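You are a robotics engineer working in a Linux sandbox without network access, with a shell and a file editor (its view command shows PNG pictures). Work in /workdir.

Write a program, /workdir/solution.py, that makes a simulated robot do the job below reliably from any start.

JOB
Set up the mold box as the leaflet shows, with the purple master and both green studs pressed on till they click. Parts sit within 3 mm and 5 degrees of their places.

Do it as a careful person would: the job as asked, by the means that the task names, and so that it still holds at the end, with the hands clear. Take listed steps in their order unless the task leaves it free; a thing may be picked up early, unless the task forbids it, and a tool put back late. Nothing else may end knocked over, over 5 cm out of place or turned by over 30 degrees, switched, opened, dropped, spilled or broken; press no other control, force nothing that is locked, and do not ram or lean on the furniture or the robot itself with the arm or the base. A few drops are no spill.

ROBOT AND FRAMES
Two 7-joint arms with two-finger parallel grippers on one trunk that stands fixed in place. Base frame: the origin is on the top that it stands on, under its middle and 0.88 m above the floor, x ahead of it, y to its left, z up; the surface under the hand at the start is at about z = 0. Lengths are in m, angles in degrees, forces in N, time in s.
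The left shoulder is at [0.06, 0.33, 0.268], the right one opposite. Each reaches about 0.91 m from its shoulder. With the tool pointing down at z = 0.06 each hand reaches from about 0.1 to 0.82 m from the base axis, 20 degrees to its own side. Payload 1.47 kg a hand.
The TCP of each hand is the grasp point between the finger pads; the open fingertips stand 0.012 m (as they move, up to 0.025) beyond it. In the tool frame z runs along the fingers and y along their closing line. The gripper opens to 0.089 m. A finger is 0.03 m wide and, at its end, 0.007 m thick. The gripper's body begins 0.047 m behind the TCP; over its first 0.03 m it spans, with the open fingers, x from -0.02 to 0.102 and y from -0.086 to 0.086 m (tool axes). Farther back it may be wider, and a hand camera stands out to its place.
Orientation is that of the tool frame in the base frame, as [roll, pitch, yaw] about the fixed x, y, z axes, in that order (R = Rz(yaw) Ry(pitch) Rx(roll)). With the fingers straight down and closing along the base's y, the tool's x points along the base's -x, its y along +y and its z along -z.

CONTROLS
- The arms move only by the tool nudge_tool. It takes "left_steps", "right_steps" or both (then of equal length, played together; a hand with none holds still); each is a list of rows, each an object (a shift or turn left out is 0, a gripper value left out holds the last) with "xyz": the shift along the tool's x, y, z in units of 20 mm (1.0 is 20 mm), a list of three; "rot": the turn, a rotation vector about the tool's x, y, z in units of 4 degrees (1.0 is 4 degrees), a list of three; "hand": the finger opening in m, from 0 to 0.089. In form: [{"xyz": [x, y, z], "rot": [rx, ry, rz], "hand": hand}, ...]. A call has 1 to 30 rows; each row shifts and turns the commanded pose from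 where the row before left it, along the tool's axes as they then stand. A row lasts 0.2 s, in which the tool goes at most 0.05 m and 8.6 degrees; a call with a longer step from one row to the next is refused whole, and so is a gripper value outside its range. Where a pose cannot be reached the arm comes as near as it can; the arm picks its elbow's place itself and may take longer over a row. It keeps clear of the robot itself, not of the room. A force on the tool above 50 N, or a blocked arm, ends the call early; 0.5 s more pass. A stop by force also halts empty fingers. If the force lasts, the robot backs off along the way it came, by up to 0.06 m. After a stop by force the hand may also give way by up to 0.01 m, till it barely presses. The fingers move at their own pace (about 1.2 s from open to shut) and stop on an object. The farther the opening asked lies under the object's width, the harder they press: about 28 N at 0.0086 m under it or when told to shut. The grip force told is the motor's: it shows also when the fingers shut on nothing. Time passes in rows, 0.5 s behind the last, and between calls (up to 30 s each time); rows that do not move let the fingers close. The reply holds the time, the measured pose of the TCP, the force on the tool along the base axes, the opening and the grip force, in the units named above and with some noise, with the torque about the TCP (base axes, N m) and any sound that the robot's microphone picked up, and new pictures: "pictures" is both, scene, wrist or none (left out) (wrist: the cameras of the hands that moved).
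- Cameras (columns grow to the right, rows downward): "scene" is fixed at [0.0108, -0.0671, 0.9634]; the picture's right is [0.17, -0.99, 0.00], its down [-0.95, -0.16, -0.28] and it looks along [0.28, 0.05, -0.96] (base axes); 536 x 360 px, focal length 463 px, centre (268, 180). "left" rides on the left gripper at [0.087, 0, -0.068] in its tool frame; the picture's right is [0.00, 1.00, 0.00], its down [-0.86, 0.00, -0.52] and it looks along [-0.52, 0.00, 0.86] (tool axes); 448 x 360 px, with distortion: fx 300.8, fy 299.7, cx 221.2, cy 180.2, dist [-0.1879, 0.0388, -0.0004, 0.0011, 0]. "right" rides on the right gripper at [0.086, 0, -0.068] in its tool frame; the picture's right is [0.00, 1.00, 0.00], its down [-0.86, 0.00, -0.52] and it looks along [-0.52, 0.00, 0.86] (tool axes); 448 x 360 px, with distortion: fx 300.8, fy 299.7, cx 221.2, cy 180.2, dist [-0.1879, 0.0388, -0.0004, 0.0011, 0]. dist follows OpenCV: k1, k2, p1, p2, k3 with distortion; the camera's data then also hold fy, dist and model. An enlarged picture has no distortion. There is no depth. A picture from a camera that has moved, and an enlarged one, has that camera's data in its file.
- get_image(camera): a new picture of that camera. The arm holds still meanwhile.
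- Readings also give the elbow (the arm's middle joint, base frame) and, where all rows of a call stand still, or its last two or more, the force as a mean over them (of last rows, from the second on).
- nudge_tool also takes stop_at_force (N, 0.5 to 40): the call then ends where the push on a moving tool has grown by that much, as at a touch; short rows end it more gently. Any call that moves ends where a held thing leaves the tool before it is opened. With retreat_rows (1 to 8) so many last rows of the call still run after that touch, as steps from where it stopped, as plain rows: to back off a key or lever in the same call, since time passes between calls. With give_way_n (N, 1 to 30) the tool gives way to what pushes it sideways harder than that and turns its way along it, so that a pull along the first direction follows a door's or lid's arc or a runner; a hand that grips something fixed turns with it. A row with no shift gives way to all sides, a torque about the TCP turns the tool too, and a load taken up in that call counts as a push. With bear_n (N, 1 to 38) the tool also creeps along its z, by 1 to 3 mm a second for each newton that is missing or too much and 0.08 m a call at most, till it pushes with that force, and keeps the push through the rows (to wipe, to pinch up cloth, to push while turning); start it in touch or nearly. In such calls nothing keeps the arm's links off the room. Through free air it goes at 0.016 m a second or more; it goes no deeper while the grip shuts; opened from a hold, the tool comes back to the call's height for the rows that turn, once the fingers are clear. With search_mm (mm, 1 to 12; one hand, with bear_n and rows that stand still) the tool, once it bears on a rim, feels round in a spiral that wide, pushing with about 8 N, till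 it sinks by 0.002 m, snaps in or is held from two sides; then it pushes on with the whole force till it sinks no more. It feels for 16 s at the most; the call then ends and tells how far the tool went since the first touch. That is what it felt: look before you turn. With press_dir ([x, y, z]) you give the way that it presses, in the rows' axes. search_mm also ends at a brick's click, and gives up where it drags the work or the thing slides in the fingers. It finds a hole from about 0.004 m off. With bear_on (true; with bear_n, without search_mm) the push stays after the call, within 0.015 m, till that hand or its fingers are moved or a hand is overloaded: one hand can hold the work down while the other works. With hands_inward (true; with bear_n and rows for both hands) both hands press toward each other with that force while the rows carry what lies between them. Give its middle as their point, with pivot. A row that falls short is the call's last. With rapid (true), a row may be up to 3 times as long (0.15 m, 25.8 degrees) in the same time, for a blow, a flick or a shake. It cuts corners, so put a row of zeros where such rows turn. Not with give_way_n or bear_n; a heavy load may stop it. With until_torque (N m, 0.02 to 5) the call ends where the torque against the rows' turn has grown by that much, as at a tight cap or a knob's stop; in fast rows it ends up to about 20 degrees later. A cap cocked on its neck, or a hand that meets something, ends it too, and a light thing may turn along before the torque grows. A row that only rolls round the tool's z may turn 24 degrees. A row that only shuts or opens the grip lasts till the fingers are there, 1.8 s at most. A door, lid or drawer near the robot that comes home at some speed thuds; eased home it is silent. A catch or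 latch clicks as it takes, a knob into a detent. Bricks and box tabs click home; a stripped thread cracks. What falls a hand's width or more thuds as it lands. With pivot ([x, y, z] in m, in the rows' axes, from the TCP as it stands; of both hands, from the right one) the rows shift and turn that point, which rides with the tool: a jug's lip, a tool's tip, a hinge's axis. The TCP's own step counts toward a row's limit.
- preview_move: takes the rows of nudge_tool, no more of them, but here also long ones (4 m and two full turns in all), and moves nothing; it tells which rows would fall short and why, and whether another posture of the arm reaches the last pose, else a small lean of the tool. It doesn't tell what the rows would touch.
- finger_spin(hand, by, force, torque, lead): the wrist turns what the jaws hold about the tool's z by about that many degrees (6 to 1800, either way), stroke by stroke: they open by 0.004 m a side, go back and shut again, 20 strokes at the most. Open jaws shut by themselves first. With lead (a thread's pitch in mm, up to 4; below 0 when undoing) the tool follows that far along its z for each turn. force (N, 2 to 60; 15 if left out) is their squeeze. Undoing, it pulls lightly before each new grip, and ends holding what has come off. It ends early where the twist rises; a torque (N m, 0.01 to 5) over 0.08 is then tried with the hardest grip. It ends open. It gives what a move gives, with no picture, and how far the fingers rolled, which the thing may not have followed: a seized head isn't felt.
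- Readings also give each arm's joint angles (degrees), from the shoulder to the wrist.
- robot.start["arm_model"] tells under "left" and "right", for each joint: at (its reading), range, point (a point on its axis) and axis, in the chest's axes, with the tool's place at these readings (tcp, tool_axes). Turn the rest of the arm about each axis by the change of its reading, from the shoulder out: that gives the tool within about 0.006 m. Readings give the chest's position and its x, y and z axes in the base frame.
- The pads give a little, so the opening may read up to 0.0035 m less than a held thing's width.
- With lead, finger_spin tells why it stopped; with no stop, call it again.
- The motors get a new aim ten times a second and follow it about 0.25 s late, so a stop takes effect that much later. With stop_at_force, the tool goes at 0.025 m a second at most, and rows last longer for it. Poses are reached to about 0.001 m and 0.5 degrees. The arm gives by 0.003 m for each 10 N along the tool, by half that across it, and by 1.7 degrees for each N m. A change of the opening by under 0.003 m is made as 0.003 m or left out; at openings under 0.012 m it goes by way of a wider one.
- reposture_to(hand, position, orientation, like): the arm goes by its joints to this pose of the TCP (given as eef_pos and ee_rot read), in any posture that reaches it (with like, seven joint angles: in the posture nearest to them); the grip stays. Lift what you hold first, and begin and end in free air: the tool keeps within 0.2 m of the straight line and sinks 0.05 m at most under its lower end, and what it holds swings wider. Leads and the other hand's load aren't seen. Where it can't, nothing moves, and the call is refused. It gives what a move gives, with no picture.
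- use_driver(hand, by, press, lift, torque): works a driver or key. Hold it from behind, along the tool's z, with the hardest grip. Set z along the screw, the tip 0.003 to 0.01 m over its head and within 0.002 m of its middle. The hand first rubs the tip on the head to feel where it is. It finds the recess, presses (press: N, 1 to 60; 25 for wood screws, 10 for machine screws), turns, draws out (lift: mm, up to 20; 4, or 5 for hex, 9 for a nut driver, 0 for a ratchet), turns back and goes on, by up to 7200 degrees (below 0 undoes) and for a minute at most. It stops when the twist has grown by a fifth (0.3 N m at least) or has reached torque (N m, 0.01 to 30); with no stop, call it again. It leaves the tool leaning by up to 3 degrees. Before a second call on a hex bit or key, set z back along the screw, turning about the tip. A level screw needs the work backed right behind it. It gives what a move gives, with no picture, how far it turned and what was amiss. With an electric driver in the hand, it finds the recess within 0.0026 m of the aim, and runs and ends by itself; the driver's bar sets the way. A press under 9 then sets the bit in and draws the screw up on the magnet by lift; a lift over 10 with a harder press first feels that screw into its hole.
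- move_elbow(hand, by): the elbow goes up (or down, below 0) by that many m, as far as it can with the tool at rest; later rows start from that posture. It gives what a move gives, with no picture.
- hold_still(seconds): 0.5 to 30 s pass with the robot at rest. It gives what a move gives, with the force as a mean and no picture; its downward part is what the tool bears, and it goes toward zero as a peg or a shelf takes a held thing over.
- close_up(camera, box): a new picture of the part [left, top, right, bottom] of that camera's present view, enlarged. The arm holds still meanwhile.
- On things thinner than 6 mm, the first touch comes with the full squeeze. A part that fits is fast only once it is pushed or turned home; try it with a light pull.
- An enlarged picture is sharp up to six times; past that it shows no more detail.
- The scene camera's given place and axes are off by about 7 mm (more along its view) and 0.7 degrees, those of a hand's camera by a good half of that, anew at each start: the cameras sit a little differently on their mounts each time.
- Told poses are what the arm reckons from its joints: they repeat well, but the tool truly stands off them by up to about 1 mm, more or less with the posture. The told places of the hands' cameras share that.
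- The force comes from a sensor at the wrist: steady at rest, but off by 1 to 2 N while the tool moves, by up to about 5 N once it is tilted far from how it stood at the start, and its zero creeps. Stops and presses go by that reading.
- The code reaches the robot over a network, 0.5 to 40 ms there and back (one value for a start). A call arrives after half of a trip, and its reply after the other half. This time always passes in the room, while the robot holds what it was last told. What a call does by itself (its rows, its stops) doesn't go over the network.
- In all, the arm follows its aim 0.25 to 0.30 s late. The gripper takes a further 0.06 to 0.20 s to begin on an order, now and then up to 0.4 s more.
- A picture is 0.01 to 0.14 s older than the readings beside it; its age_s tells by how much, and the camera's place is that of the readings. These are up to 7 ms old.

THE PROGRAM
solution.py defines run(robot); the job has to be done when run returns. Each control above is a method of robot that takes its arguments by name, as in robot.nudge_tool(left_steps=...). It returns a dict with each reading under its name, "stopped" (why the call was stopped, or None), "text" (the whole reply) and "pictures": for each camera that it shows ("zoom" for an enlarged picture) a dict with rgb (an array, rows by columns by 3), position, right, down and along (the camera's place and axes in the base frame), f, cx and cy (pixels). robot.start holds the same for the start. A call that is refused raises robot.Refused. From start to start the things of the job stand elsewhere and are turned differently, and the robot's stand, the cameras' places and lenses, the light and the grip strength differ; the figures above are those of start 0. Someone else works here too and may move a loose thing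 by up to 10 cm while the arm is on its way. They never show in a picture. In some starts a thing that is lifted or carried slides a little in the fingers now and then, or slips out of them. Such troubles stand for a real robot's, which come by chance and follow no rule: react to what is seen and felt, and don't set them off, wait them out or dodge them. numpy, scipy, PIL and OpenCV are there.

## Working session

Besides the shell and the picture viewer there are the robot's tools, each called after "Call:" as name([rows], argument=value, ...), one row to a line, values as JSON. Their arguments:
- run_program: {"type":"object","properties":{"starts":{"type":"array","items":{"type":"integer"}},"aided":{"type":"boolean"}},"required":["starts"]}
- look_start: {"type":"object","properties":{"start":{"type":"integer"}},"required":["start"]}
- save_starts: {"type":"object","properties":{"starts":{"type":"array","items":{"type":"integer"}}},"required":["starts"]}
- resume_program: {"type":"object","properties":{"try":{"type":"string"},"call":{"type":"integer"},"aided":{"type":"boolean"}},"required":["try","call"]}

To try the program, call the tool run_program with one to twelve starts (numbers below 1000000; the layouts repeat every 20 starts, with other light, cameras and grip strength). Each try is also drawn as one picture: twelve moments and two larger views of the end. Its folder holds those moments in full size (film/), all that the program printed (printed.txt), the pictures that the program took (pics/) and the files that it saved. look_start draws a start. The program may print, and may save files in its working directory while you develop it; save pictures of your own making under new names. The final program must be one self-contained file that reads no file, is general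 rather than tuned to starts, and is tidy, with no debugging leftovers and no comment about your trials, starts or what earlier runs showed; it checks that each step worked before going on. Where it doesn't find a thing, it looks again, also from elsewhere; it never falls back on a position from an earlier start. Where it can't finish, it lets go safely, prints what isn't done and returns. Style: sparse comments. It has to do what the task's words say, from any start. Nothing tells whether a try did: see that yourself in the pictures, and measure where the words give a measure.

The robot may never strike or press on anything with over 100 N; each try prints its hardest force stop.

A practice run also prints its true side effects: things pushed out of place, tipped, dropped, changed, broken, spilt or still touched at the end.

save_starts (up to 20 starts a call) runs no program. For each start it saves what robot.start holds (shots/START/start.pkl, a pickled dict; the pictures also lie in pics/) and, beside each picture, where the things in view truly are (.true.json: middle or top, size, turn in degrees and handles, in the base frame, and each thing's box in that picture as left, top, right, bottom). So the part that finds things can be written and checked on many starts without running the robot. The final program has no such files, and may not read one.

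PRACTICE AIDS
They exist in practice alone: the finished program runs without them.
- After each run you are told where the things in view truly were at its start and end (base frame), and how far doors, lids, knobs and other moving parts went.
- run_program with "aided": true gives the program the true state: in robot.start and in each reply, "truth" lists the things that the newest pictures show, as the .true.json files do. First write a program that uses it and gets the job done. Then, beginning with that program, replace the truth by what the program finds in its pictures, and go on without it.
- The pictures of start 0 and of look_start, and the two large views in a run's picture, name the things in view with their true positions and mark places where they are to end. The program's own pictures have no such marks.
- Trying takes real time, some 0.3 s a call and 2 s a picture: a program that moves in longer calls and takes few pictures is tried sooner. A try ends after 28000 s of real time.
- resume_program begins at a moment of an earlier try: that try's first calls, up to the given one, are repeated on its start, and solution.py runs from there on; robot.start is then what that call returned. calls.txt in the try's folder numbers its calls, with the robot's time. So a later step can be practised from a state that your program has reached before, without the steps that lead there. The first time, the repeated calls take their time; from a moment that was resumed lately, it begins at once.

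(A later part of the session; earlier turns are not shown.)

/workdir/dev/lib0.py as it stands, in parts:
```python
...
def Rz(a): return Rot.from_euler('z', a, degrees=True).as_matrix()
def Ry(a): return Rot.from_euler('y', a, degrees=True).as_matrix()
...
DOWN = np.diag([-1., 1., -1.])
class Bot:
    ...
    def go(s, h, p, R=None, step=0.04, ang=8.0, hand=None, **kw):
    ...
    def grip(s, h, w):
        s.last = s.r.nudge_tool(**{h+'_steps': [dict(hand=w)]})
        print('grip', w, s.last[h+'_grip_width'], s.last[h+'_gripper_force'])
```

View /workdir/runs/003_start0/film.png

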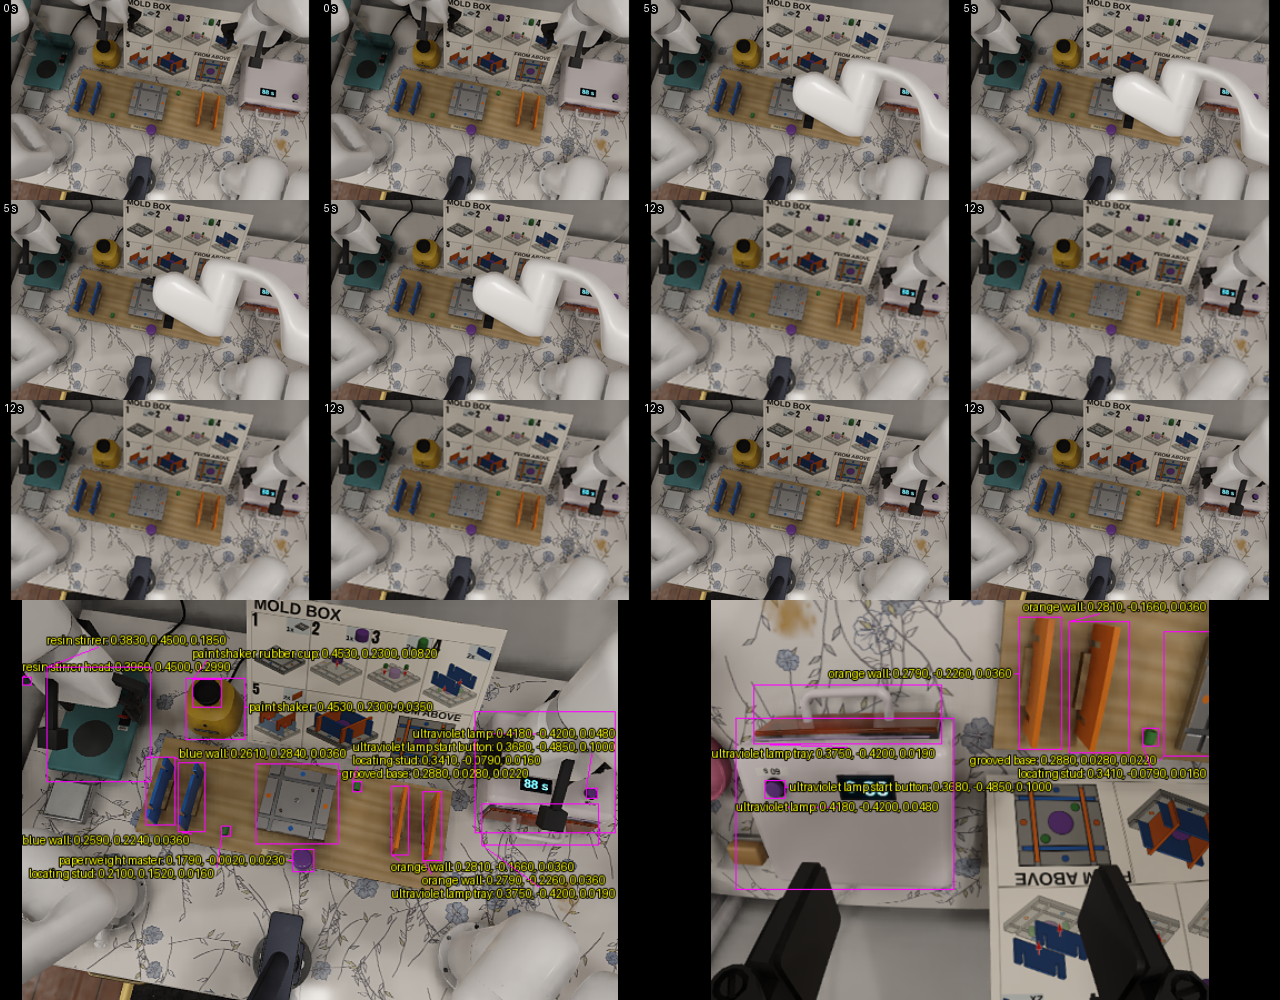

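```bash
cd /workdir; cat > dev/mont.py <<'EOF'
import sys, cv2, numpy as np
# mont.py out cols scale rot files...
out, cols, sc, rot = sys.argv[1], int(sys.argv[2]), float(sys.argv[3]), int(sys.argv[4])
ims=[]
for f in sys.argv[5:]:
    im=cv2.imread(f)
    if rot: im=im[::-1,::-1].copy()
    im=cv2.resize(im,None,fx=sc,fy=sc,interpolation=cv2.INTER_CUBIC if sc>1 else cv2.INTER_AREA)
    cv2.putText(im,f.split('/')[-1][:-4],(4,14),0,0.45,(0,255,255),1)
    ims.append(im)
H=max(i.shape[0] for i in ims); W=max(i.shape[1] for i in ims)
rows=-(-len(ims)//cols)
M=np.zeros((rows*H,cols*W,3),np.uint8)
for k,i in enumerate(ims):
    M[k//cols*H:k//cols*H+i.shape[0],k%cols*W:k%cols*W+i.shape[1]]=i
cv2.imwrite(out,M)
EOF
P=runs/003_start0/pics; python3 dev/mont.py v/a.png 2 1.6 1 $P/003_right.png $P/004_zoom.png $P/005_zoom.png $P/006_zoom.png;  python3 dev/mont.py v/b.png 2 1.6 1 $P/010_right.png $P/011_zoom.png $P/012_right.png $P/013_zoom.png; python3 dev/mont.py v/c.png 2 1.6 0 $P/016_zoom.png $P/017_zoom.png $P/018_zoom.png
```

```text
(no output)
```

View /workdir/v/a.png

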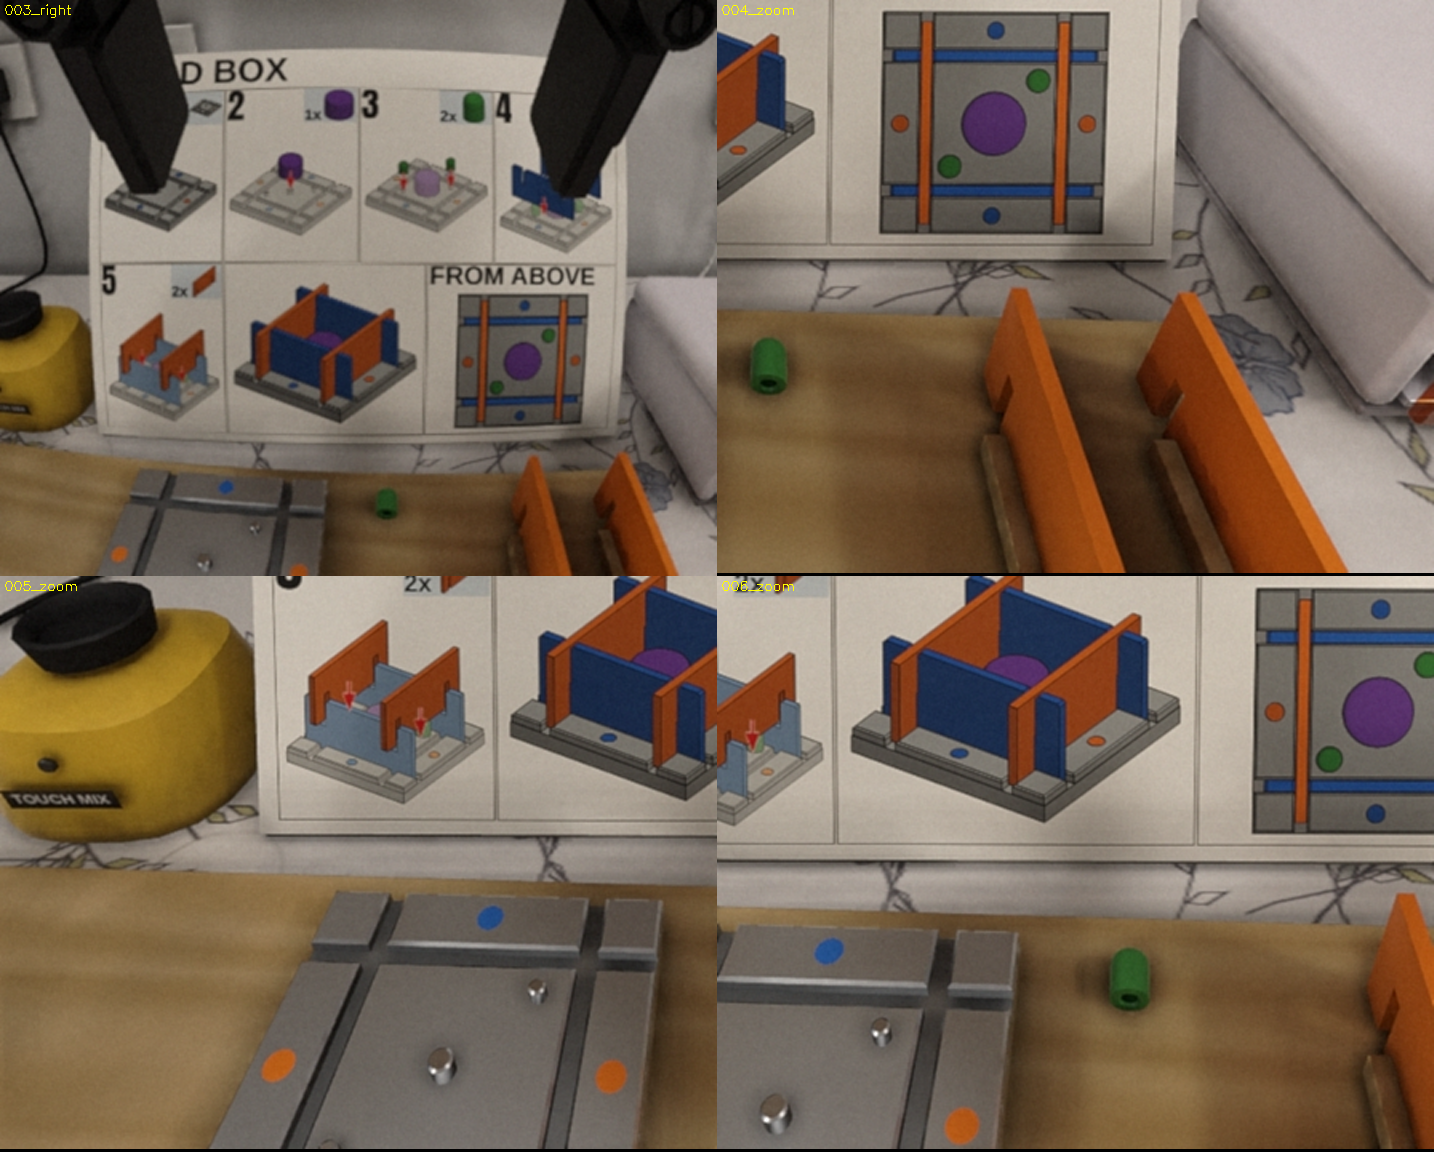

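View /workdir/v/b.png

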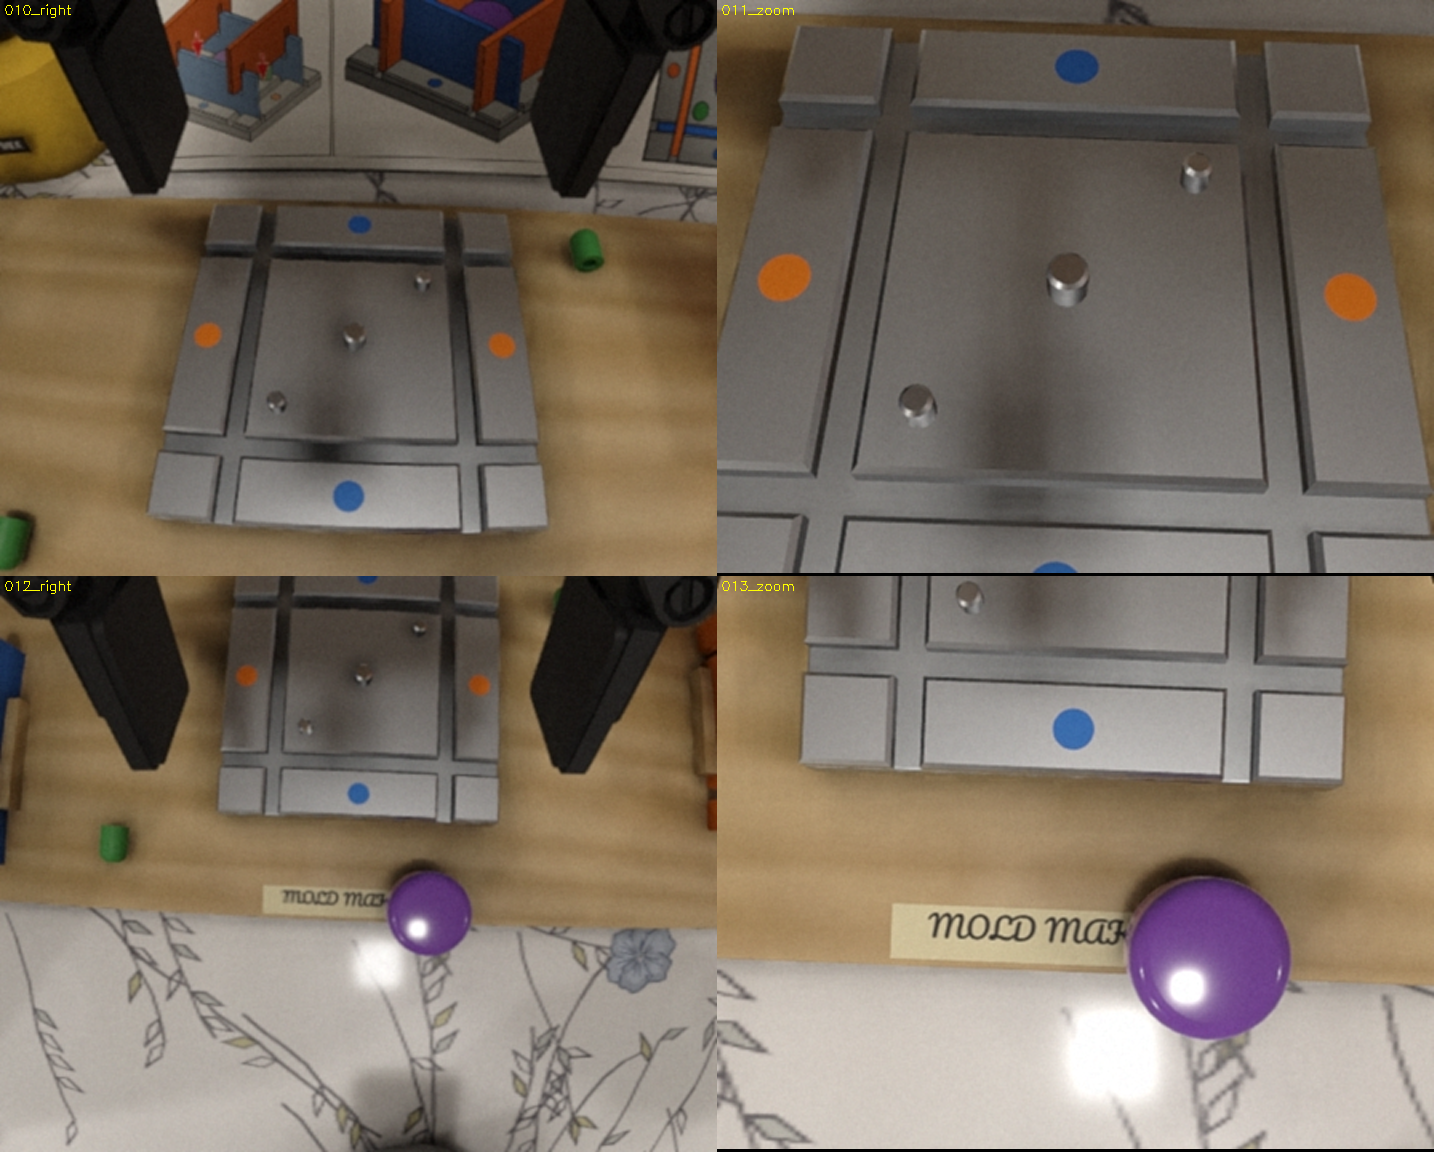

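View /workdir/v/c.png

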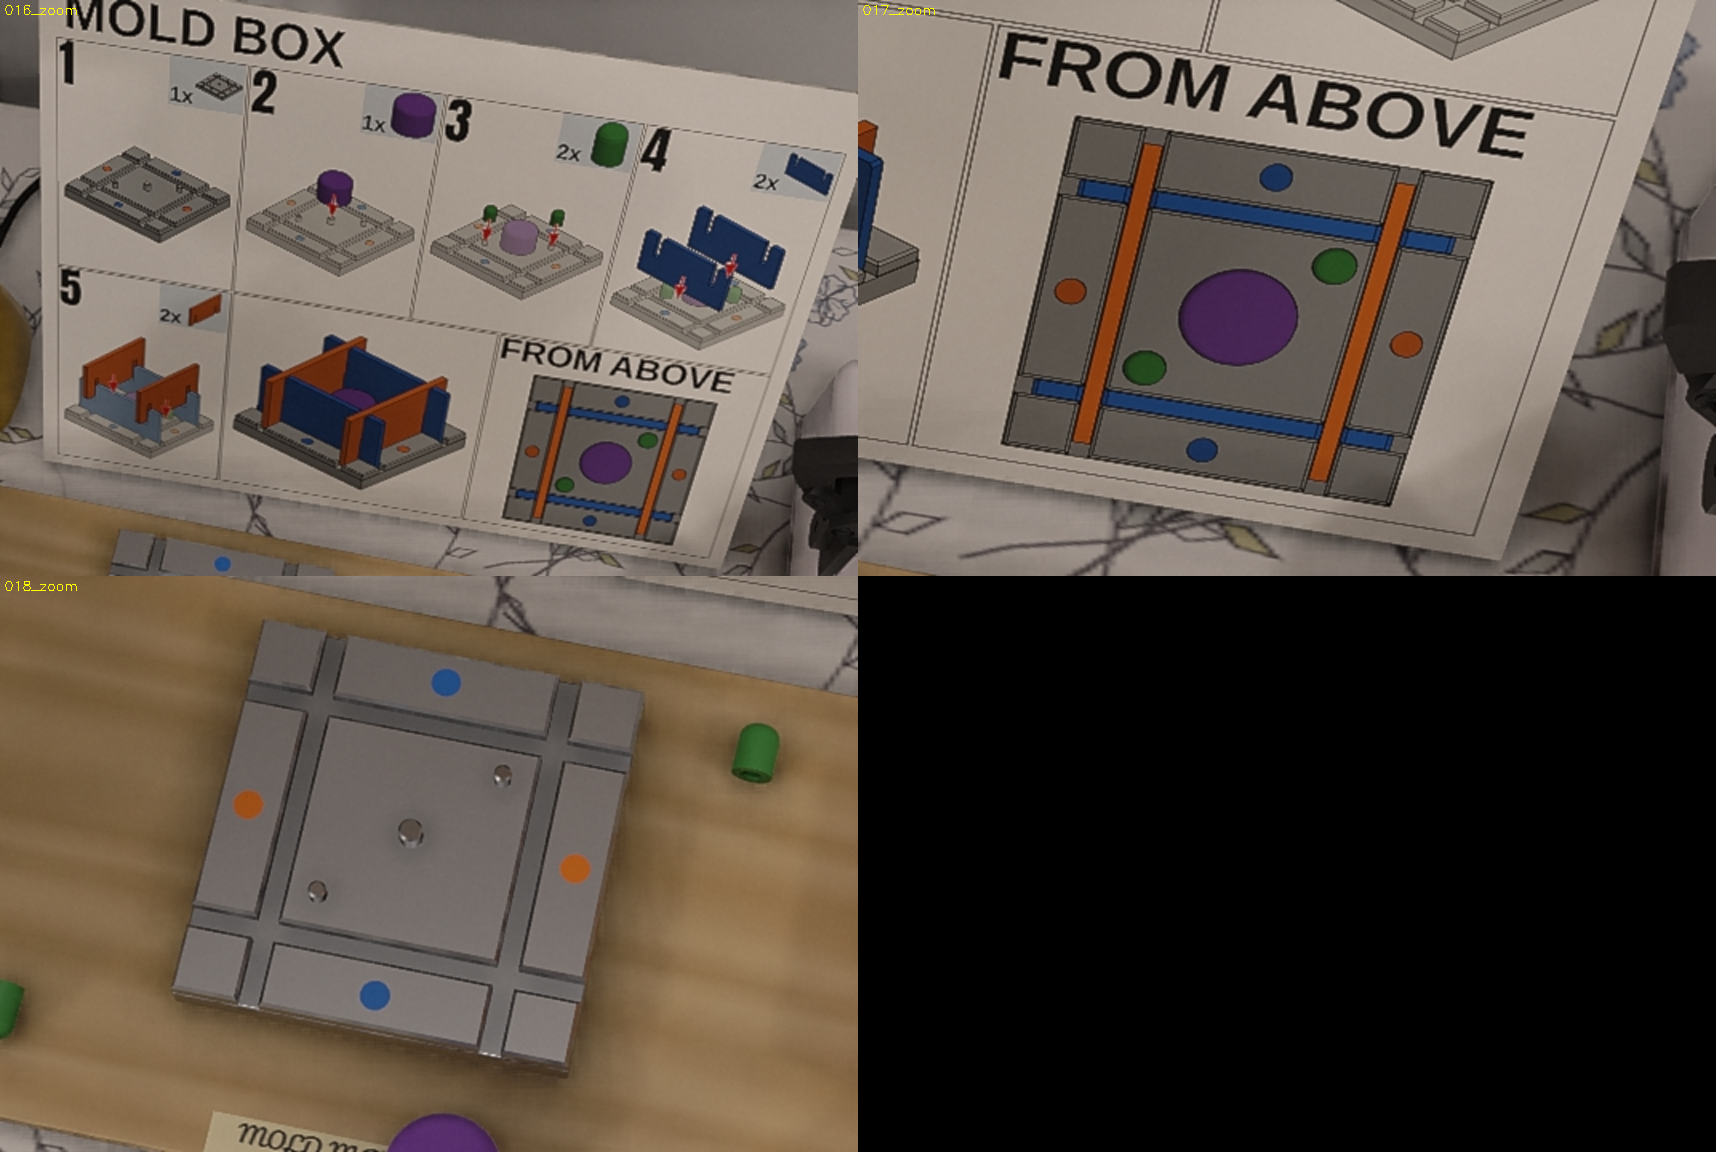

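```bash
cd /workdir; python3 -c "
import json,pickle
for s in range(20):
    seen={}
    for c in ['scene','left','right']:
        for t in json.load(open(f'shots/{s}/pics/000_{c}.true.json'))['things']:
            seen[t['name']]=t
    print(s,[(n[:9]+n[-4:],t['centre'][:2]) for n,t in seen.items() if n in ('paint shaker','ultraviolet lamp','resin stirrer head','blue wall')], [n for n in seen if not any(k in n for k in ('paint','ultra','resin st','wall','stud','master','base','leaflet'))])
"
cat dev/lib0.py > solution.py; cat >> solution.py <<'EOF'
def look(b, h, target, dist, yaw, tilt, **kw):
    R = Rz(yaw) @ Ry(tilt) @ DOWN
    cam = np.array([0.087, 0, -0.068]); al = np.array([-0.52, 0, 0.86]); al /= np.linalg.norm(al)
    p = np.array(target) - R @ (cam + al*dist)
    return b.go(h, p, R, pictures='wrist', **kw)
def run(robot):
    b = Bot(robot)
    log = []
    b.go('left', [0.25, 0.3, 0.30], DOWN)
    b.go('right', [0.30, -0.06, 0.30], DOWN)
    T = [0.288, 0.028, 0.027]
    for yaw, tilt, d in [(0,0,0.22),(0,30,0.22),(0,15,0.3),(50,15,0.22),(90,0,0.22),(90,30,0.2),(130,30,0.22),(60,-10,0.24),(-45,10,0.22),(-80,25,0.22)]:
        r = look(b, 'right', T, d, yaw, tilt); log.append(r)
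    r = look(b, 'right', T, 0.2, 0, 20); log.append(r)
    log.append(robot.close_up(camera='right', box=[112,70,336,250]))
    b.go('right', [0.30, -0.1, 0.25], DOWN)
    for T in ([0.281,-0.166,0.036],):
        r = look(b, 'right', T, 0.24, -75, 0); log.append(r)
        log.append(robot.close_up(camera='right', box=[112,70,336,250]))
    b.go('right', [0.30, -0.1, 0.25], DOWN)
    r = look(b, 'right', [0.259,0.224,0.036], 0.22, 90, -10); log.append(r)
    log.append(robot.close_up(camera='right', box=[112,70,336,250]))
    b.go('right', [0.27, -0.12, 0.22], DOWN)
    # the left camera looks at the right gripper
    b.go('left', [0.27, 0.15, 0.28], Rz(-90)@DOWN)
    r = b.go('left', [0.27, 0.10, 0.25], Rz(-90)@Ry(-59)@DOWN, pictures='wrist'); log.append(r)
    for yaw in (0, 90):
        b.go('right', [0.27, -0.12, 0.22], Rz(yaw+0.0)@DOWN if yaw == 0 else Rz(yaw)@DOWN)
        for w in (0.089, 0.06, 0.04, 0.025, 0.014, 0.0):
            b.grip('right', w)
            log.append(robot.get_image(camera='left'))
            log.append(robot.get_image(camera='right'))
            if w in (0.089, 0.014): log.append(robot.close_up(camera='left', box=[112,20,336,200]))
    pickle.dump(log, open('log.pkl','wb'))
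EOF
```

```text
0 [('blue wallwall', [0.259, 0.224]), ('paint shaaker', [0.453, 0.23]), ('resin stihead', [0.396, 0.45]), ('ultraviollamp', [0.418, -0.42])] []
1 [('blue wallwall', [0.246, 0.309]), ('paint shaaker', [0.453, 0.33]), ('ultraviollamp', [0.418, -0.32])] []
2 [('blue wallwall', [0.265, 0.188]), ('ultraviollamp', [0.418, -0.42])] ['coaster mold', 'felt wiping block', 'resin pendant']
3 [('blue wallwall', [0.23, 0.24]), ('paint shaaker', [0.453, 0.28]), ('ultraviollamp', [0.418, -0.37])] []
4 [('blue wallwall', [0.215, 0.185]), ('ultraviollamp', [0.368, -0.42]), ('paint shaaker', [0.403, 0.23])] ['mold making board']
5 [('blue wallwall', [0.255, 0.306]), ('paint shaaker', [0.453, 0.33]), ('ultraviollamp', [0.418, -0.32])] ['mold making board']
6 [('blue wallwall', [0.253, 0.197]), ('ultraviollamp', [0.418, -0.42]), ('paint shaaker', [0.453, 0.23])] ['mold making board']
7 [('blue wallwall', [0.265, 0.185]), ('paint shaaker', [0.453, 0.23]), ('ultraviollamp', [0.418, -0.42])] ['mold making board']
8 [('blue wallwall', [0.26, 0.236]), ('ultraviollamp', [0.418, -0.37]), ('paint shaaker', [0.453, 0.28])] ['mold making board']
9 [('blue wallwall', [0.255, 0.206]), ('paint shaaker', [0.453, 0.23]), ('resin stihead', [0.396, 0.45])] []
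10 [('blue wallwall', [0.261, 0.207]), ('paint shaaker', [0.453, 0.23]), ('resin stihead', [0.396, 0.45]), ('ultraviollamp', [0.418, -0.42])] []
11 [('blue wallwall', [0.258, 0.291]), ('ultraviollamp', [0.418, -0.32]), ('paint shaaker', [0.453, 0.33])] ['mold making board']
12 [('blue wallwall', [0.218, 0.148]), ('ultraviollamp', [0.418, -0.47]), ('paint shaaker', [0.453, 0.18])] ['mold making board']
13 [('blue wallwall', [0.234, 0.26]), ('paint shaaker', [0.453, 0.28])] []
14 [('blue wallwall', [0.262, 0.295]), ('ultraviollamp', [0.418, -0.32]), ('resin stihead', [0.397, 0.55]), ('paint shaaker', [0.453, 0.33])] []
15 [('blue wallwall', [0.259, 0.245]), ('ultraviollamp', [0.418, -0.37])] ['felt wiping block', 'mold making board']
16 [('blue wallwall', [0.215, 0.285]), ('paint shaaker', [0.403, 0.33]), ('resin stihead', [0.347, 0.55]), ('ultraviollamp', [0.368, -0.32])] []
17 [('blue wallwall', [0.246, 0.308]), ('paint shaaker', [0.453, 0.33]), ('resin stihead', [0.396, 0.55]), ('ultraviollamp', [0.418, -0.32])] []
18 [('blue wallwall', [0.265, 0.185]), ('ultraviollamp', [0.418, -0.42]), ('paint shaaker', [0.453, 0.23]), ('resin stihead', [0.396, 0.45])] ['mold making board']
19 [('blue wallwall', [0.215, 0.235]), ('ultraviollamp', [0.368, -0.37]), ('resin stihead', [0.346, 0.5]), ('paint shaaker', [0.403, 0.28])] []
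```

Call:
run_program(starts=[0])

```text
start 0: the program ran to its end; ended at 61 s after 65 calls; force stops 0; side effects: none; picture: runs/004_start0/film.png
truly, at the start (base frame, m): grooved base middle [0.288, 0.028, 0.022], turned -92.0 degrees; blue wall middle [0.261, 0.284, 0.036], turned -2.0 degrees; orange wall middle [0.281, -0.166, 0.036], turned -2.0 degrees; blue wall middle [0.259, 0.224, 0.036], turned -2.0 degrees; orange wall middle [0.279, -0.226, 0.036], turned -2.0 degrees; paperweight master middle [0.179, -0.002, 0.023], turned -149.0 degrees; locating stud middle [0.21, 0.152, 0.016], turned 177.0 degrees; locating stud middle [0.341, -0.079, 0.016], turned -3.0 degrees; paint shaker rubber cup middle [0.453, 0.23, 0.082], slid to -0.0 (shut 0.0, open 0.004); paint shaker plug middle [0.673, 0.15, 0.24], turned -90.0 degrees; paint shaker middle [0.453, 0.23, 0.035], turned -90.0 degrees; paint shaker cord middle [0.627, 0.167, 0.062]; mold box leaflet middle [0.495, -0.06, 0.133], turned -90.0 degrees; resin stirrer head middle [0.396, 0.45, 0.299], slid to 0.0 (shut 0.0, open 0.11); ultraviolet lamp middle [0.418, -0.42, 0.048], turned -90.0 degrees; resin stirrer paddle middle [0.348, 0.45, 0.184], turned to 0.0 degrees (shut 0.0, open 360.0)
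truly, at the end (base frame, m): grooved base middle [0.288, 0.028, 0.022], turned -92.0 degrees; blue wall middle [0.261, 0.284, 0.036], turned -2.0 degrees; orange wall middle [0.281, -0.166, 0.036], turned -2.0 degrees; blue wall middle [0.259, 0.224, 0.036], turned -2.0 degrees; orange wall middle [0.279, -0.226, 0.036], turned -2.0 degrees; paperweight master middle [0.179, -0.002, 0.023], turned -149.0 degrees; locating stud middle [0.21, 0.152, 0.016], turned 177.0 degrees; locating stud middle [0.341, -0.079, 0.016], turned -3.0 degrees; resin stirrer head middle [0.396, 0.45, 0.299], slid to 0.0 (shut 0.0, open 0.11); resin stirrer paddle middle [0.348, 0.45, 0.184], turned to 0.0 degrees (shut 0.0, open 360.0); mold making board middle [0.273, 0.029, 0.01], turned -92.0 degrees; mold box leaflet middle [0.495, -0.06, 0.133], turned -90.0 degrees; paint shaker rubber cup middle [0.453, 0.23, 0.082], slid to -0.0 (shut 0.0, open 0.004); resin stirrer power switch middle [0.399, 0.398, 0.035], turned to -0.0 degrees (shut 0.0, open 40.0); paint shaker middle [0.453, 0.23, 0.035], turned -90.0 degrees; solvent pad middle [0.218, 0.46, 0.012], turned -90.0 degrees
truly, parts that move: paint shaker rubber cup slides from 0 (shut) to 4 (open) mm: -0 at the start, -0 to -0 on the way, -0 at the end; resin stirrer head slides from 0 (shut) to 110 (open) mm: 0 at the start, 0 to 0 on the way, 0 at the end; resin stirrer paddle turns from 0 (shut) to 360 (open) degrees: 0 at the start, 0 to 0 on the way, 0 at the end; resin stirrer power switch turns from 0 (shut) to 40 (open) degrees: -0 at the start, -0 to -0 on the way, -0 at the end; ultraviolet lamp start button slides from 0 (shut) to 3 (open) mm: -0 at the start, -0 to -0 on the way, -0 at the end
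 70.0, 96.7, -46.4, 100.1, -173.9]
go right [0.2643 0.0563 0.1446] err [ 23.4   7.6 -20.6] ang 39.9 F [0.3, -0.6, -0.2] w 0.0888 None [14.5, 49.9, 70.0, 96.7, -46.5, 100.1, -173.8]
go right [ 0.2578 -0.0244  0.1558] err [-1.1 -0.   0.3] ang 0.2 F [-0.3, 0.4, -0.1] w 0.0888 None [-55.8, 49.5, 115.9, 149.8, -54.8, 58.6, -142.3]
go right [0.2841 0.0319 0.1501] err [ 0.4  0.2 -0.9] ang 0.4 F [-0.3, 0.1, -0.2] w 0.0888 None [-42.8, 21.2, 99.2, 134.8, -15.4, 47.9, -67.6]
go right [0.2926 0.0019 0.1473] err [-0.1 -0.2  0.7] ang 0.4 F [-0.6, 1.1, 0.4] w 0.0888 None [-69.7, 30.4, 114.4, 152.6, -16.2, 26.6, -42.3]
go right [0.3078 0.028  0.1296] err [ 0.3 -0.1 -0.4] ang 0.4 F [0.0, 0.3, 0.2] w 0.0888 None [-23.2, 44.7, 81.8, 118.9, -28.6, 68.6, -105.9]
go right [ 0.3  -0.1   0.25] err [-0.4 -0.5 -0.3] ang 0.2 F [-0.1, -0.6, -0.2] w 0.0888 None [-70.0, 50.0, 129.7, 137.2, -36.4, 81.8, -101.9]
go right [ 0.2714 -0.1301  0.1734] err [-0.2  0.2  0.1] ang 0.4 F [0.0, 0.0, -0.1] w 0.0888 None [-91.7, 42.9, 138.4, 154.0, -30.2, 64.6, -35.7]
go right [ 0.3  -0.1   0.25] err [ 0.3 -0.3  0.6] ang 0.4 F [0.0, 0.2, -0.3] w 0.0888 None [-70.4, 49.5, 129.9, 137.0, -36.1, 81.6, -102.0]
go right [0.259  0.1767 0.1498] err [-0.5  0.5 -0.2] ang 0.1 F [-0.6, 0.4, 0.2] w 0.0888 None [-0.8, 48.5, 82.0, 112.8, -54.8, 59.6, -167.1]
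go right [ 0.27 -0.12  0.22] err [ 0.4 -1.2  0.3] ang 0.2 F [0.2, 0.2, 0.2] w 0.0888 None [-76.1, 54.2, 133.2, 146.6, -37.0, 79.2, -100.2]
go left [0.27 0.15 0.28] err [-15.7 122.7  16. ] ang 72.5 F [0.3, -0.1, -0.4] w 0.0888 stopped in row 4 (left hand): the arm was blocked (forearm on something outside); the commanded pose is now the measured one [40.5, -59.2, -13.8, 147.6, -12.1, 91.1, -164.4]
go left [0.27 0.1  0.25] err [-14.5 162.1  43.6] ang 85.8 F [0.0, 0.0, 0.1] w 0.0888 stopped in row 3 (left hand): the arm was blocked (forearm on something outside); the commanded pose is now the measured one [44.4, -62.5, -15.7, 149.5, -13.1, 88.7, -164.7]
go right [ 0.27 -0.12  0.22] err [0.2 0.4 0.1] ang 0.2 F [0.0, 0.0, -0.2] w 0.0888 None [-75.7, 53.8, 133.0, 146.3, -36.9, 79.3, -100.3]
grip 0.089 0.0888 0.1
grip 0.06 0.0599 0.0
grip 0.04 0.04 0.1
grip 0.025 0.0249 0.1
grip 0.014 0.014 0.1
grip 0.0 0.0 22.3
go right [ 0.27 -0.12  0.22] err [ 0.   0.1 -0.2] ang 0.2 F [0.1, 0.1, -0.2] w 0.0 None [-55.0, 75.9, 126.4, 143.6, -52.0, 98.2, -173.7]
grip 0.089 0.0888 0.1
grip 0.06 0.0599 0.1
grip 0.04 0.04 0.1
grip 0.025 0.0249 0.0
grip 0.014 0.014 0.0
grip 0.0 0.0 22.5
```

```bash
cd /workdir/runs/004_start0; head -22 printed.txt | cut -c1-330; ls . pics | grep -v json | tr '\n' ' '; cat /workdir/shots/4/pics/*.true.json | grep -o '{"name": "mold making board[^}]*}'; cat /workdir/shots/*/pics/*.true.json | grep -o '{"name": "resin stirrer",[^}]*}' | head -2
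```

```text
go left [0.25 0.3  0.3 ] err [ 0.5 -0.3  0.7] ang 0.2 F [0.1, 0.1, -0.1] w 0.0888 None [31.8, -61.0, -12.6, 147.5, -11.0, 92.9, -154.9]
go right [ 0.3  -0.06  0.3 ] err [-0.3 -0.1 -0.1] ang 0.1 F [0.4, 0.2, 0.3] w 0.0888 None [86.0, -27.3, -30.5, 127.1, -13.9, 77.3, -118.3]
go right [0.2612 0.028  0.1473] err [-0.1 -0.8 -0.4] ang 0.2 F [0.1, -0.2, -0.1] w 0.0888 None [90.9, -5.5, -30.0, 136.5, -3.8, 48.5, -116.3]
go right [0.3249 0.028  0.1446] err [0.6 1.  0.7] ang 0.5 F [-0.1, 0.3, 0.2] w 0.0888 None [77.1, 22.0, -38.4, 107.7, 31.9, 82.4, -154.7]
go right [0.2709 0.028  0.2269] err [-0.9  0.1  0.3] ang 0.6 F [0.0, 0.2, 0.2] w 0.0888 None [90.0, -4.6, -35.6, 120.6, 9.6, 71.8, -129.0]
go right [0.2913 0.032  0.1501] err [ 0.2 -0.8 -0.6] ang 0.4 F [0.6, -0.1, -0.2] w 0.0888 None [62.5, 9.4, -6.3, 117.2, 2.9, 68.9, -175.4]
go right [0.288  0.0012 0.1473] err [0.1 0.5 0.3] ang 0.5 F [0.2, 0.1, -0.2] w 0.0888 None [-37.0, 48.6, 101.8, 134.3, -51.7, 69.0, -175.3]
go right [0.288  0.0653 0.1246] err [-0.1 -1.4 -0.4] ang 0.3 F [0.6, -0.3, -0.6] w 0.0888 None [14.5, 49.8, 70.0, 96.7, -46.4, 100.1, -173.9]
go right [0.2643 0.0563 0.1446] err [ 23.4   7.6 -20.6] ang 39.9 F [0.3, -0.6, -0.2] w 0.0888 None [14.5, 49.9, 70.0, 96.7, -46.5, 100.1, -173.8]
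go right [ 0.2578 -0.0244  0.1558] err [-1.1 -0.   0.3] ang 0.2 F [-0.3, 0.4, -0.1] w 0.0888 None [-55.8, 49.5, 115.9, 149.8, -54.8, 58.6, -142.3]
go right [0.2841 0.0319 0.1501] err [ 0.4  0.2 -0.9] ang 0.4 F [-0.3, 0.1, -0.2] w 0.0888 None [-42.8, 21.2, 99.2, 134.8, -15.4, 47.9, -67.6]
go right [0.2926 0.0019 0.1473] err [-0.1 -0.2  0.7] ang 0.4 F [-0.6, 1.1, 0.4] w 0.0888 None [-69.7, 30.4, 114.4, 152.6, -16.2, 26.6, -42.3]
go right [0.3078 0.028  0.1296] err [ 0.3 -0.1 -0.4] ang 0.4 F [0.0, 0.3, 0.2] w 0.0888 None [-23.2, 44.7, 81.8, 118.9, -28.6, 68.6, -105.9]
go right [ 0.3  -0.1   0.25] err [-0.4 -0.5 -0.3] ang 0.2 F [-0.1, -0.6, -0.2] w 0.0888 None [-70.0, 50.0, 129.7, 137.2, -36.4, 81.8, -101.9]
go right [ 0.2714 -0.1301  0.1734] err [-0.2  0.2  0.1] ang 0.4 F [0.0, 0.0, -0.1] w 0.0888 None [-91.7, 42.9, 138.4, 154.0, -30.2, 64.6, -35.7]
go right [ 0.3  -0.1   0.25] err [ 0.3 -0.3  0.6] ang 0.4 F [0.0, 0.2, -0.3] w 0.0888 None [-70.4, 49.5, 129.9, 137.0, -36.1, 81.6, -102.0]
go right [0.259  0.1767 0.1498] err [-0.5  0.5 -0.2] ang 0.1 F [-0.6, 0.4, 0.2] w 0.0888 None [-0.8, 48.5, 82.0, 112.8, -54.8, 59.6, -167.1]
go right [ 0.27 -0.12  0.22] err [ 0.4 -1.2  0.3] ang 0.2 F [0.2, 0.2, 0.2] w 0.0888 None [-76.1, 54.2, 133.2, 146.6, -37.0, 79.2, -100.2]
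go left [0.27 0.15 0.28] err [-15.7 122.7  16. ] ang 72.5 F [0.3, -0.1, -0.4] w 0.0888 stopped in row 4 (left hand): the arm was blocked (forearm on something outside); the commanded pose is now the measured one [40.5, -59.2, -13.8, 147.6, -12.1, 91.1, -164.4]
go left [0.27 0.1  0.25] err [-14.5 162.1  43.6] ang 85.8 F [0.0, 0.0, 0.1] w 0.0888 stopped in row 3 (left hand): the arm was blocked (forearm on something outside); the commanded pose is now the measured one [44.4, -62.5, -15.7, 149.5, -13.1, 88.7, -164.7]
go right [ 0.27 -0.12  0.22] err [0.2 0.4 0.1] ang 0.2 F [0.0, 0.0, -0.2] w 0.0888 None [-75.7, 53.8, 133.0, 146.3, -36.9, 79.3, -100.3]
grip 0.089 0.0888 0.1
.: calls.txt film film.png log.pkl pics printed.txt solution.py  pics: 000_left.png 000_right.png 000_scene.png 003_right.png 005_right.png 006_right.png 007_right.png 008_right.png 010_right.png 011_right.png 012_right.png 013_right.png 015_right.png 016_right.png 017_zoom.png 020_right.png 021_zoom.png 024_right.png 025_zoom.png 029_left.png 032_left.png 033_right.png 034_zoom.png 037_left.png 038_right.png 040_left.png 041_right.png 043_left.png 044_right.png 046_left.png 047_right.png 048_zoom.png 051_left.png 052_right.png 056_left.png 057_right.png 058_zoom.png 060_left.png 061_right.png 063_left.png 064_right.png 066_left.png 067_right.png 070_left.png 071_right.png 072_zoom.png 074_left.png 075_right.png {"name": "mold making board", "centre": [0.235, -0.01, 0.01], "size": [0.58, 0.2, 0.02], "yaw": -90.0, "tilt": 0, "foot_top_z": [0.0, 0.02], "box": [-13, -1, 457, 61]}
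{"name": "mold making board", "centre": [0.235, -0.01, 0.01], "size": [0.58, 0.2, 0.02], "yaw": -90.0, "tilt": 0, "foot_top_z": [0.0, 0.02], "box": [385, -11, 458, 65]}
{"name": "mold making board", "centre": [0.235, -0.01, 0.01], "size": [0.58, 0.2, 0.02], "yaw": -90.0, "tilt": 0, "foot_top_z": [0.0, 0.02], "box": [120, 120, 384, 218]}
```

View /workdir/runs/004_start0/film.png

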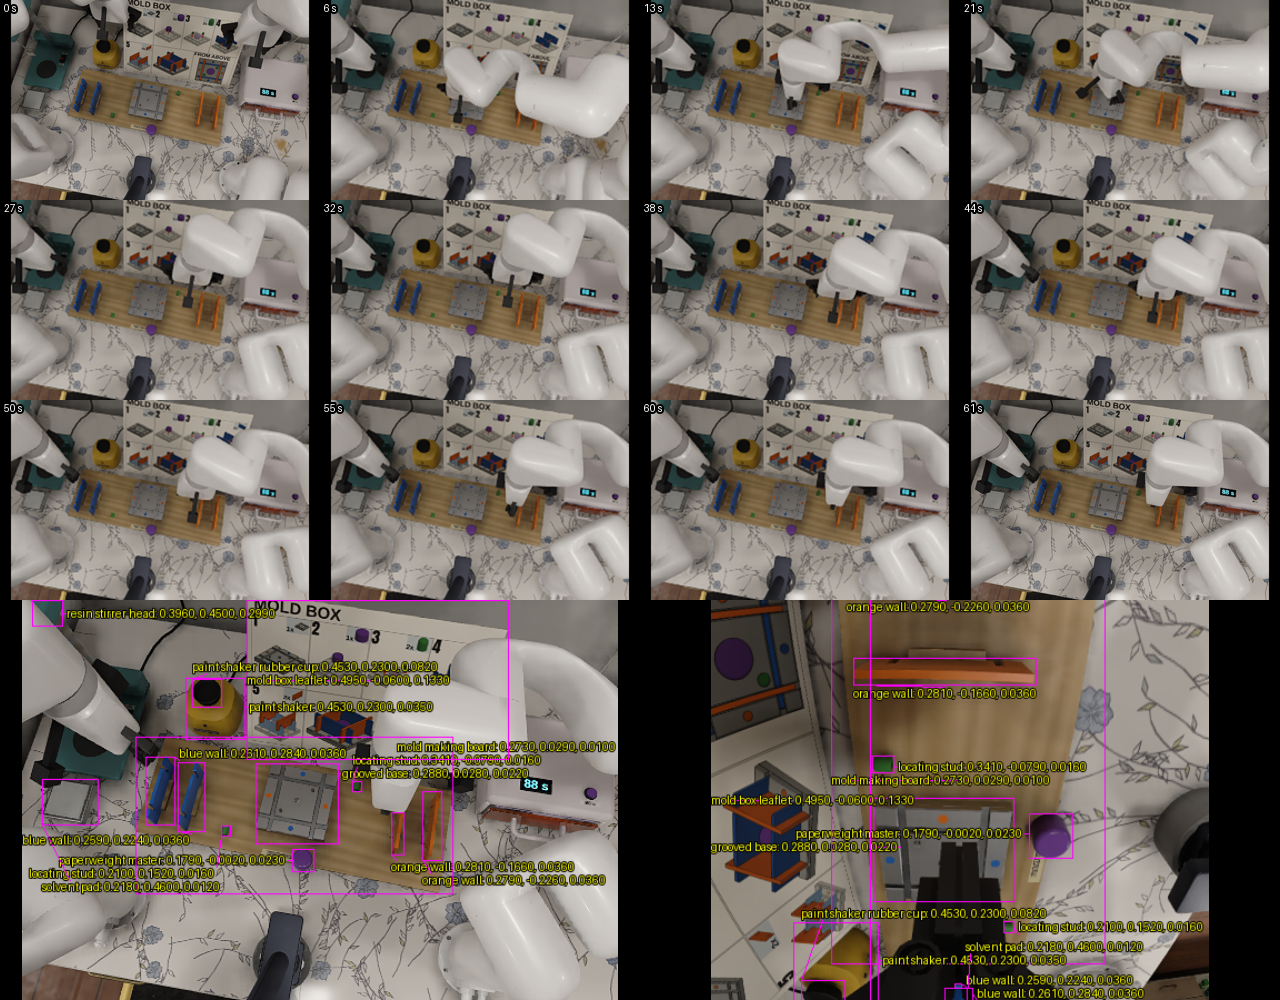

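```bash
cd /workdir; cat > dev/fk.py <<'EOF'
import numpy as np, pickle
from scipy.spatial.transform import Rotation as Rot
def fk(m, q, chest=np.array([0,0,0.268])):
    R=np.eye(3); t=np.zeros(3); pts=[]; axs=[]
    for i in range(7):
        p=R@np.array(m['point'][i])+t; a=R@np.array(m['axis'][i]); a/=np.linalg.norm(a)
        pts.append(p+chest); axs.append(a)
        D=Rot.from_rotvec(a*np.radians(q[i]-m['at'][i])).as_matrix()
        R=D@R; t=D@(t-p)+p
    return np.array(pts), np.array(axs), R@np.array(m['tcp'])+t+chest, R@np.array(m['tool_axes']).T
EOF
python3 -c "
import sys; sys.path.insert(0,'dev')
from fk import *
np.set_printoptions(precision=4,suppress=True)
d=pickle.load(open('shots/0/start.pkl','rb'))
m=d['arm_model']
for q in ([31.8, -61.0, -12.6, 147.5, -11.0, 92.9, -154.9],[40.5, -59.2, -13.8, 147.6, -12.1, 91.1, -164.4],[44.4, -62.5, -15.7, 149.5, -13.1, 88.7, -164.7]):
    P,A,t,R=fk(m['left'],q); print(P[[2,3,4,6]],t)
for h in ('left','right'):
    P,A,t,R=fk(m[h],[0]*7); print(h,P,A,t,R)
log=pickle.load(open('runs/004_start0/log.pkl','rb'))
for r in log[:16]:
    if 'right_eef_pos' in r:
        P,A,t,R=fk(m['right'],r['right_joint angles']); print((t-r['right_eef_pos'])*1000, P[3], r['right_elbow'])
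print(log[16]['text'])
"; P=runs/004_start0/pics; python3 dev/mont.py v/a.png 3 1.2 1 $P/020_right.png $P/021_zoom.png $P/024_right.png $P/025_zoom.png $P/033_right.png $P/041_right.png $P/047_right.png $P/052_right.png $P/032_left.png
```

```text
[[-0.1578  0.4651  0.4101]
 [-0.1307  0.4617  0.4548]
 [ 0.182   0.3318  0.5479]
 [ 0.2508  0.2996  0.4509]] [0.2506 0.2997 0.3011]
[[-0.1314  0.4935  0.418 ]
 [-0.1034  0.486   0.4618]
 [ 0.191   0.3126  0.5427]
 [ 0.2546  0.2716  0.4454]] [0.2544 0.2727 0.2956]
[[-0.1257  0.5119  0.4033]
 [-0.0991  0.5056  0.4481]
 [ 0.1849  0.3186  0.5355]
 [ 0.2497  0.269   0.4432]] [0.2555 0.2622 0.2936]
left [[ 0.06    0.33    0.268 ]
 [ 0.06    0.33    0.268 ]
 [ 0.06    0.33    0.5611]
 [ 0.1125  0.33    0.561 ]
 [ 0.0349  0.33    0.9035]
 [ 0.0349  0.33    0.9035]
 [-0.0412  0.33    1.0005]] [[ 0.      0.     -1.    ]
 [ 0.0001  1.      0.    ]
 [ 0.     -0.     -1.    ]
 [ 0.0001  1.     -0.    ]
 [ 0.0001 -0.0001 -1.    ]
 [ 0.      1.     -0.    ]
 [ 0.     -0.     -1.    ]] [-0.0413  0.3299  1.1503] [[-1.      0.0001 -0.    ]
 [-0.0001 -1.      0.    ]
 [-0.      0.      1.    ]]
right [[ 0.06   -0.33    0.268 ]
 [ 0.06   -0.33    0.268 ]
 [ 0.06   -0.33    0.5611]
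 [ 0.1125 -0.33    0.561 ]
 [ 0.035  -0.33    0.9035]
 [ 0.035  -0.33    0.9035]
 [-0.0411 -0.33    1.0005]] [[ 0.      0.      1.    ]
 [-0.0001  1.      0.    ]
 [-0.0001  0.0001  1.    ]
 [-0.      1.     -0.    ]
 [ 0.      0.      1.    ]
 [-0.0001  1.      0.0001]
 [ 0.0001 -0.0001  1.    ]] [-0.0411 -0.3301  1.1503] [[-1.      0.      0.0001]
 [-0.     -1.     -0.0001]
 [ 0.0001 -0.0001  1.    ]]
[0.4777 0.2581 0.1553] [ 0.086  -0.3125  0.564 ] [0.0859, -0.313, 0.5639]
[0.4519 0.2582 0.5709] [ 0.1248 -0.1931  0.5243] [0.1248, -0.1929, 0.5241]
[-0.2117 -0.2332 -0.0662] [ 0.0906 -0.311   0.5635] [0.091, -0.3109, 0.564]
[-0.4897 -0.3748 -0.6378] [ 0.111  -0.2446  0.5486] [0.1112, -0.2449, 0.5489]
[ 0.4255 -0.0633  0.2658] [ 0.2608 -0.417   0.4698] [0.2611, -0.4171, 0.4698]
[-0.4414 -0.4112  0.1634] [ 0.2755 -0.2233  0.4434] [0.276, -0.223, 0.4432]
[-0.0399 -0.4311 -0.2167] [ 0.2758 -0.2233  0.443 ] [0.276, -0.223, 0.4432]
[-0.0897 -0.2206 -0.3056] [ 0.2159 -0.4754  0.4757] [0.2159, -0.475, 0.4761]
[ 0.3197 -0.6805 -0.2426] [ 0.1672 -0.3587  0.5442] [0.1668, -0.359, 0.544]
[-0.5209 -0.2762 -0.377 ] [ 0.1498 -0.435   0.5317] [0.1498, -0.4351, 0.532]
[-0.5178 -0.0516 -0.0066] [ 0.2748 -0.3656  0.471 ] [0.275, -0.365, 0.4709]
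[-0.2403  0.0499 -0.2896] [ 0.0898 -0.5017  0.5093] [0.0902, -0.502, 0.5091]
[ 0.2349 -0.1674  0.1436] [ 0.285  -0.2812  0.4567] [0.285, -0.2811, 0.457]
clock: 41.1
left_eef_pos: [0.2555, 0.2621, 0.2936]
left_ee_rot: [-178.4, 3.0, 158.8]
left_force: [0.0, 0.0, 0.1]
left_moment: [0.0, -0.01, -0.01]
left_grip_width: 0.0888
left_gripper_force: 0.0
left_joint angles: [44.4, -62.5, -15.7, 149.5, -13.1, 88.7, -164.7]
left_elbow: [-0.099, 0.5059, 0.448]
right_eef_pos: [0.2704, -0.1207, 0.2202]
right_ee_rot: [-180.0, 0.0, -179.8]
right_force: [0.0, 0.1, -0.2]
right_moment: [-0.01, 0.0, 0.0]
right_grip_width: 0.0888
right_gripper_force: 0.1
right_joint angles: [-75.8, 53.9, 133.1, 146.4, -36.9, 79.4, -100.3]
right_elbow: [0.1502, -0.53, 0.4691]
left joints allow a turn about the tool's z of: [110.0, -290.0]
the left forearm leant on something, up to 25 N
chest position: [0.0, 0.0, 0.268]
chest axes: [[1.0, 0.0, 0.0001], [0.0, 1.0, 0.0002], [-0.0001, -0.0002, 1.0]]
hardest press of base, trunk or arm so far: 43 N
stops so far: 2
stopped in row 3 (left hand): the arm was blocked (forearm on something outside); the commanded pose is now the measured one
```

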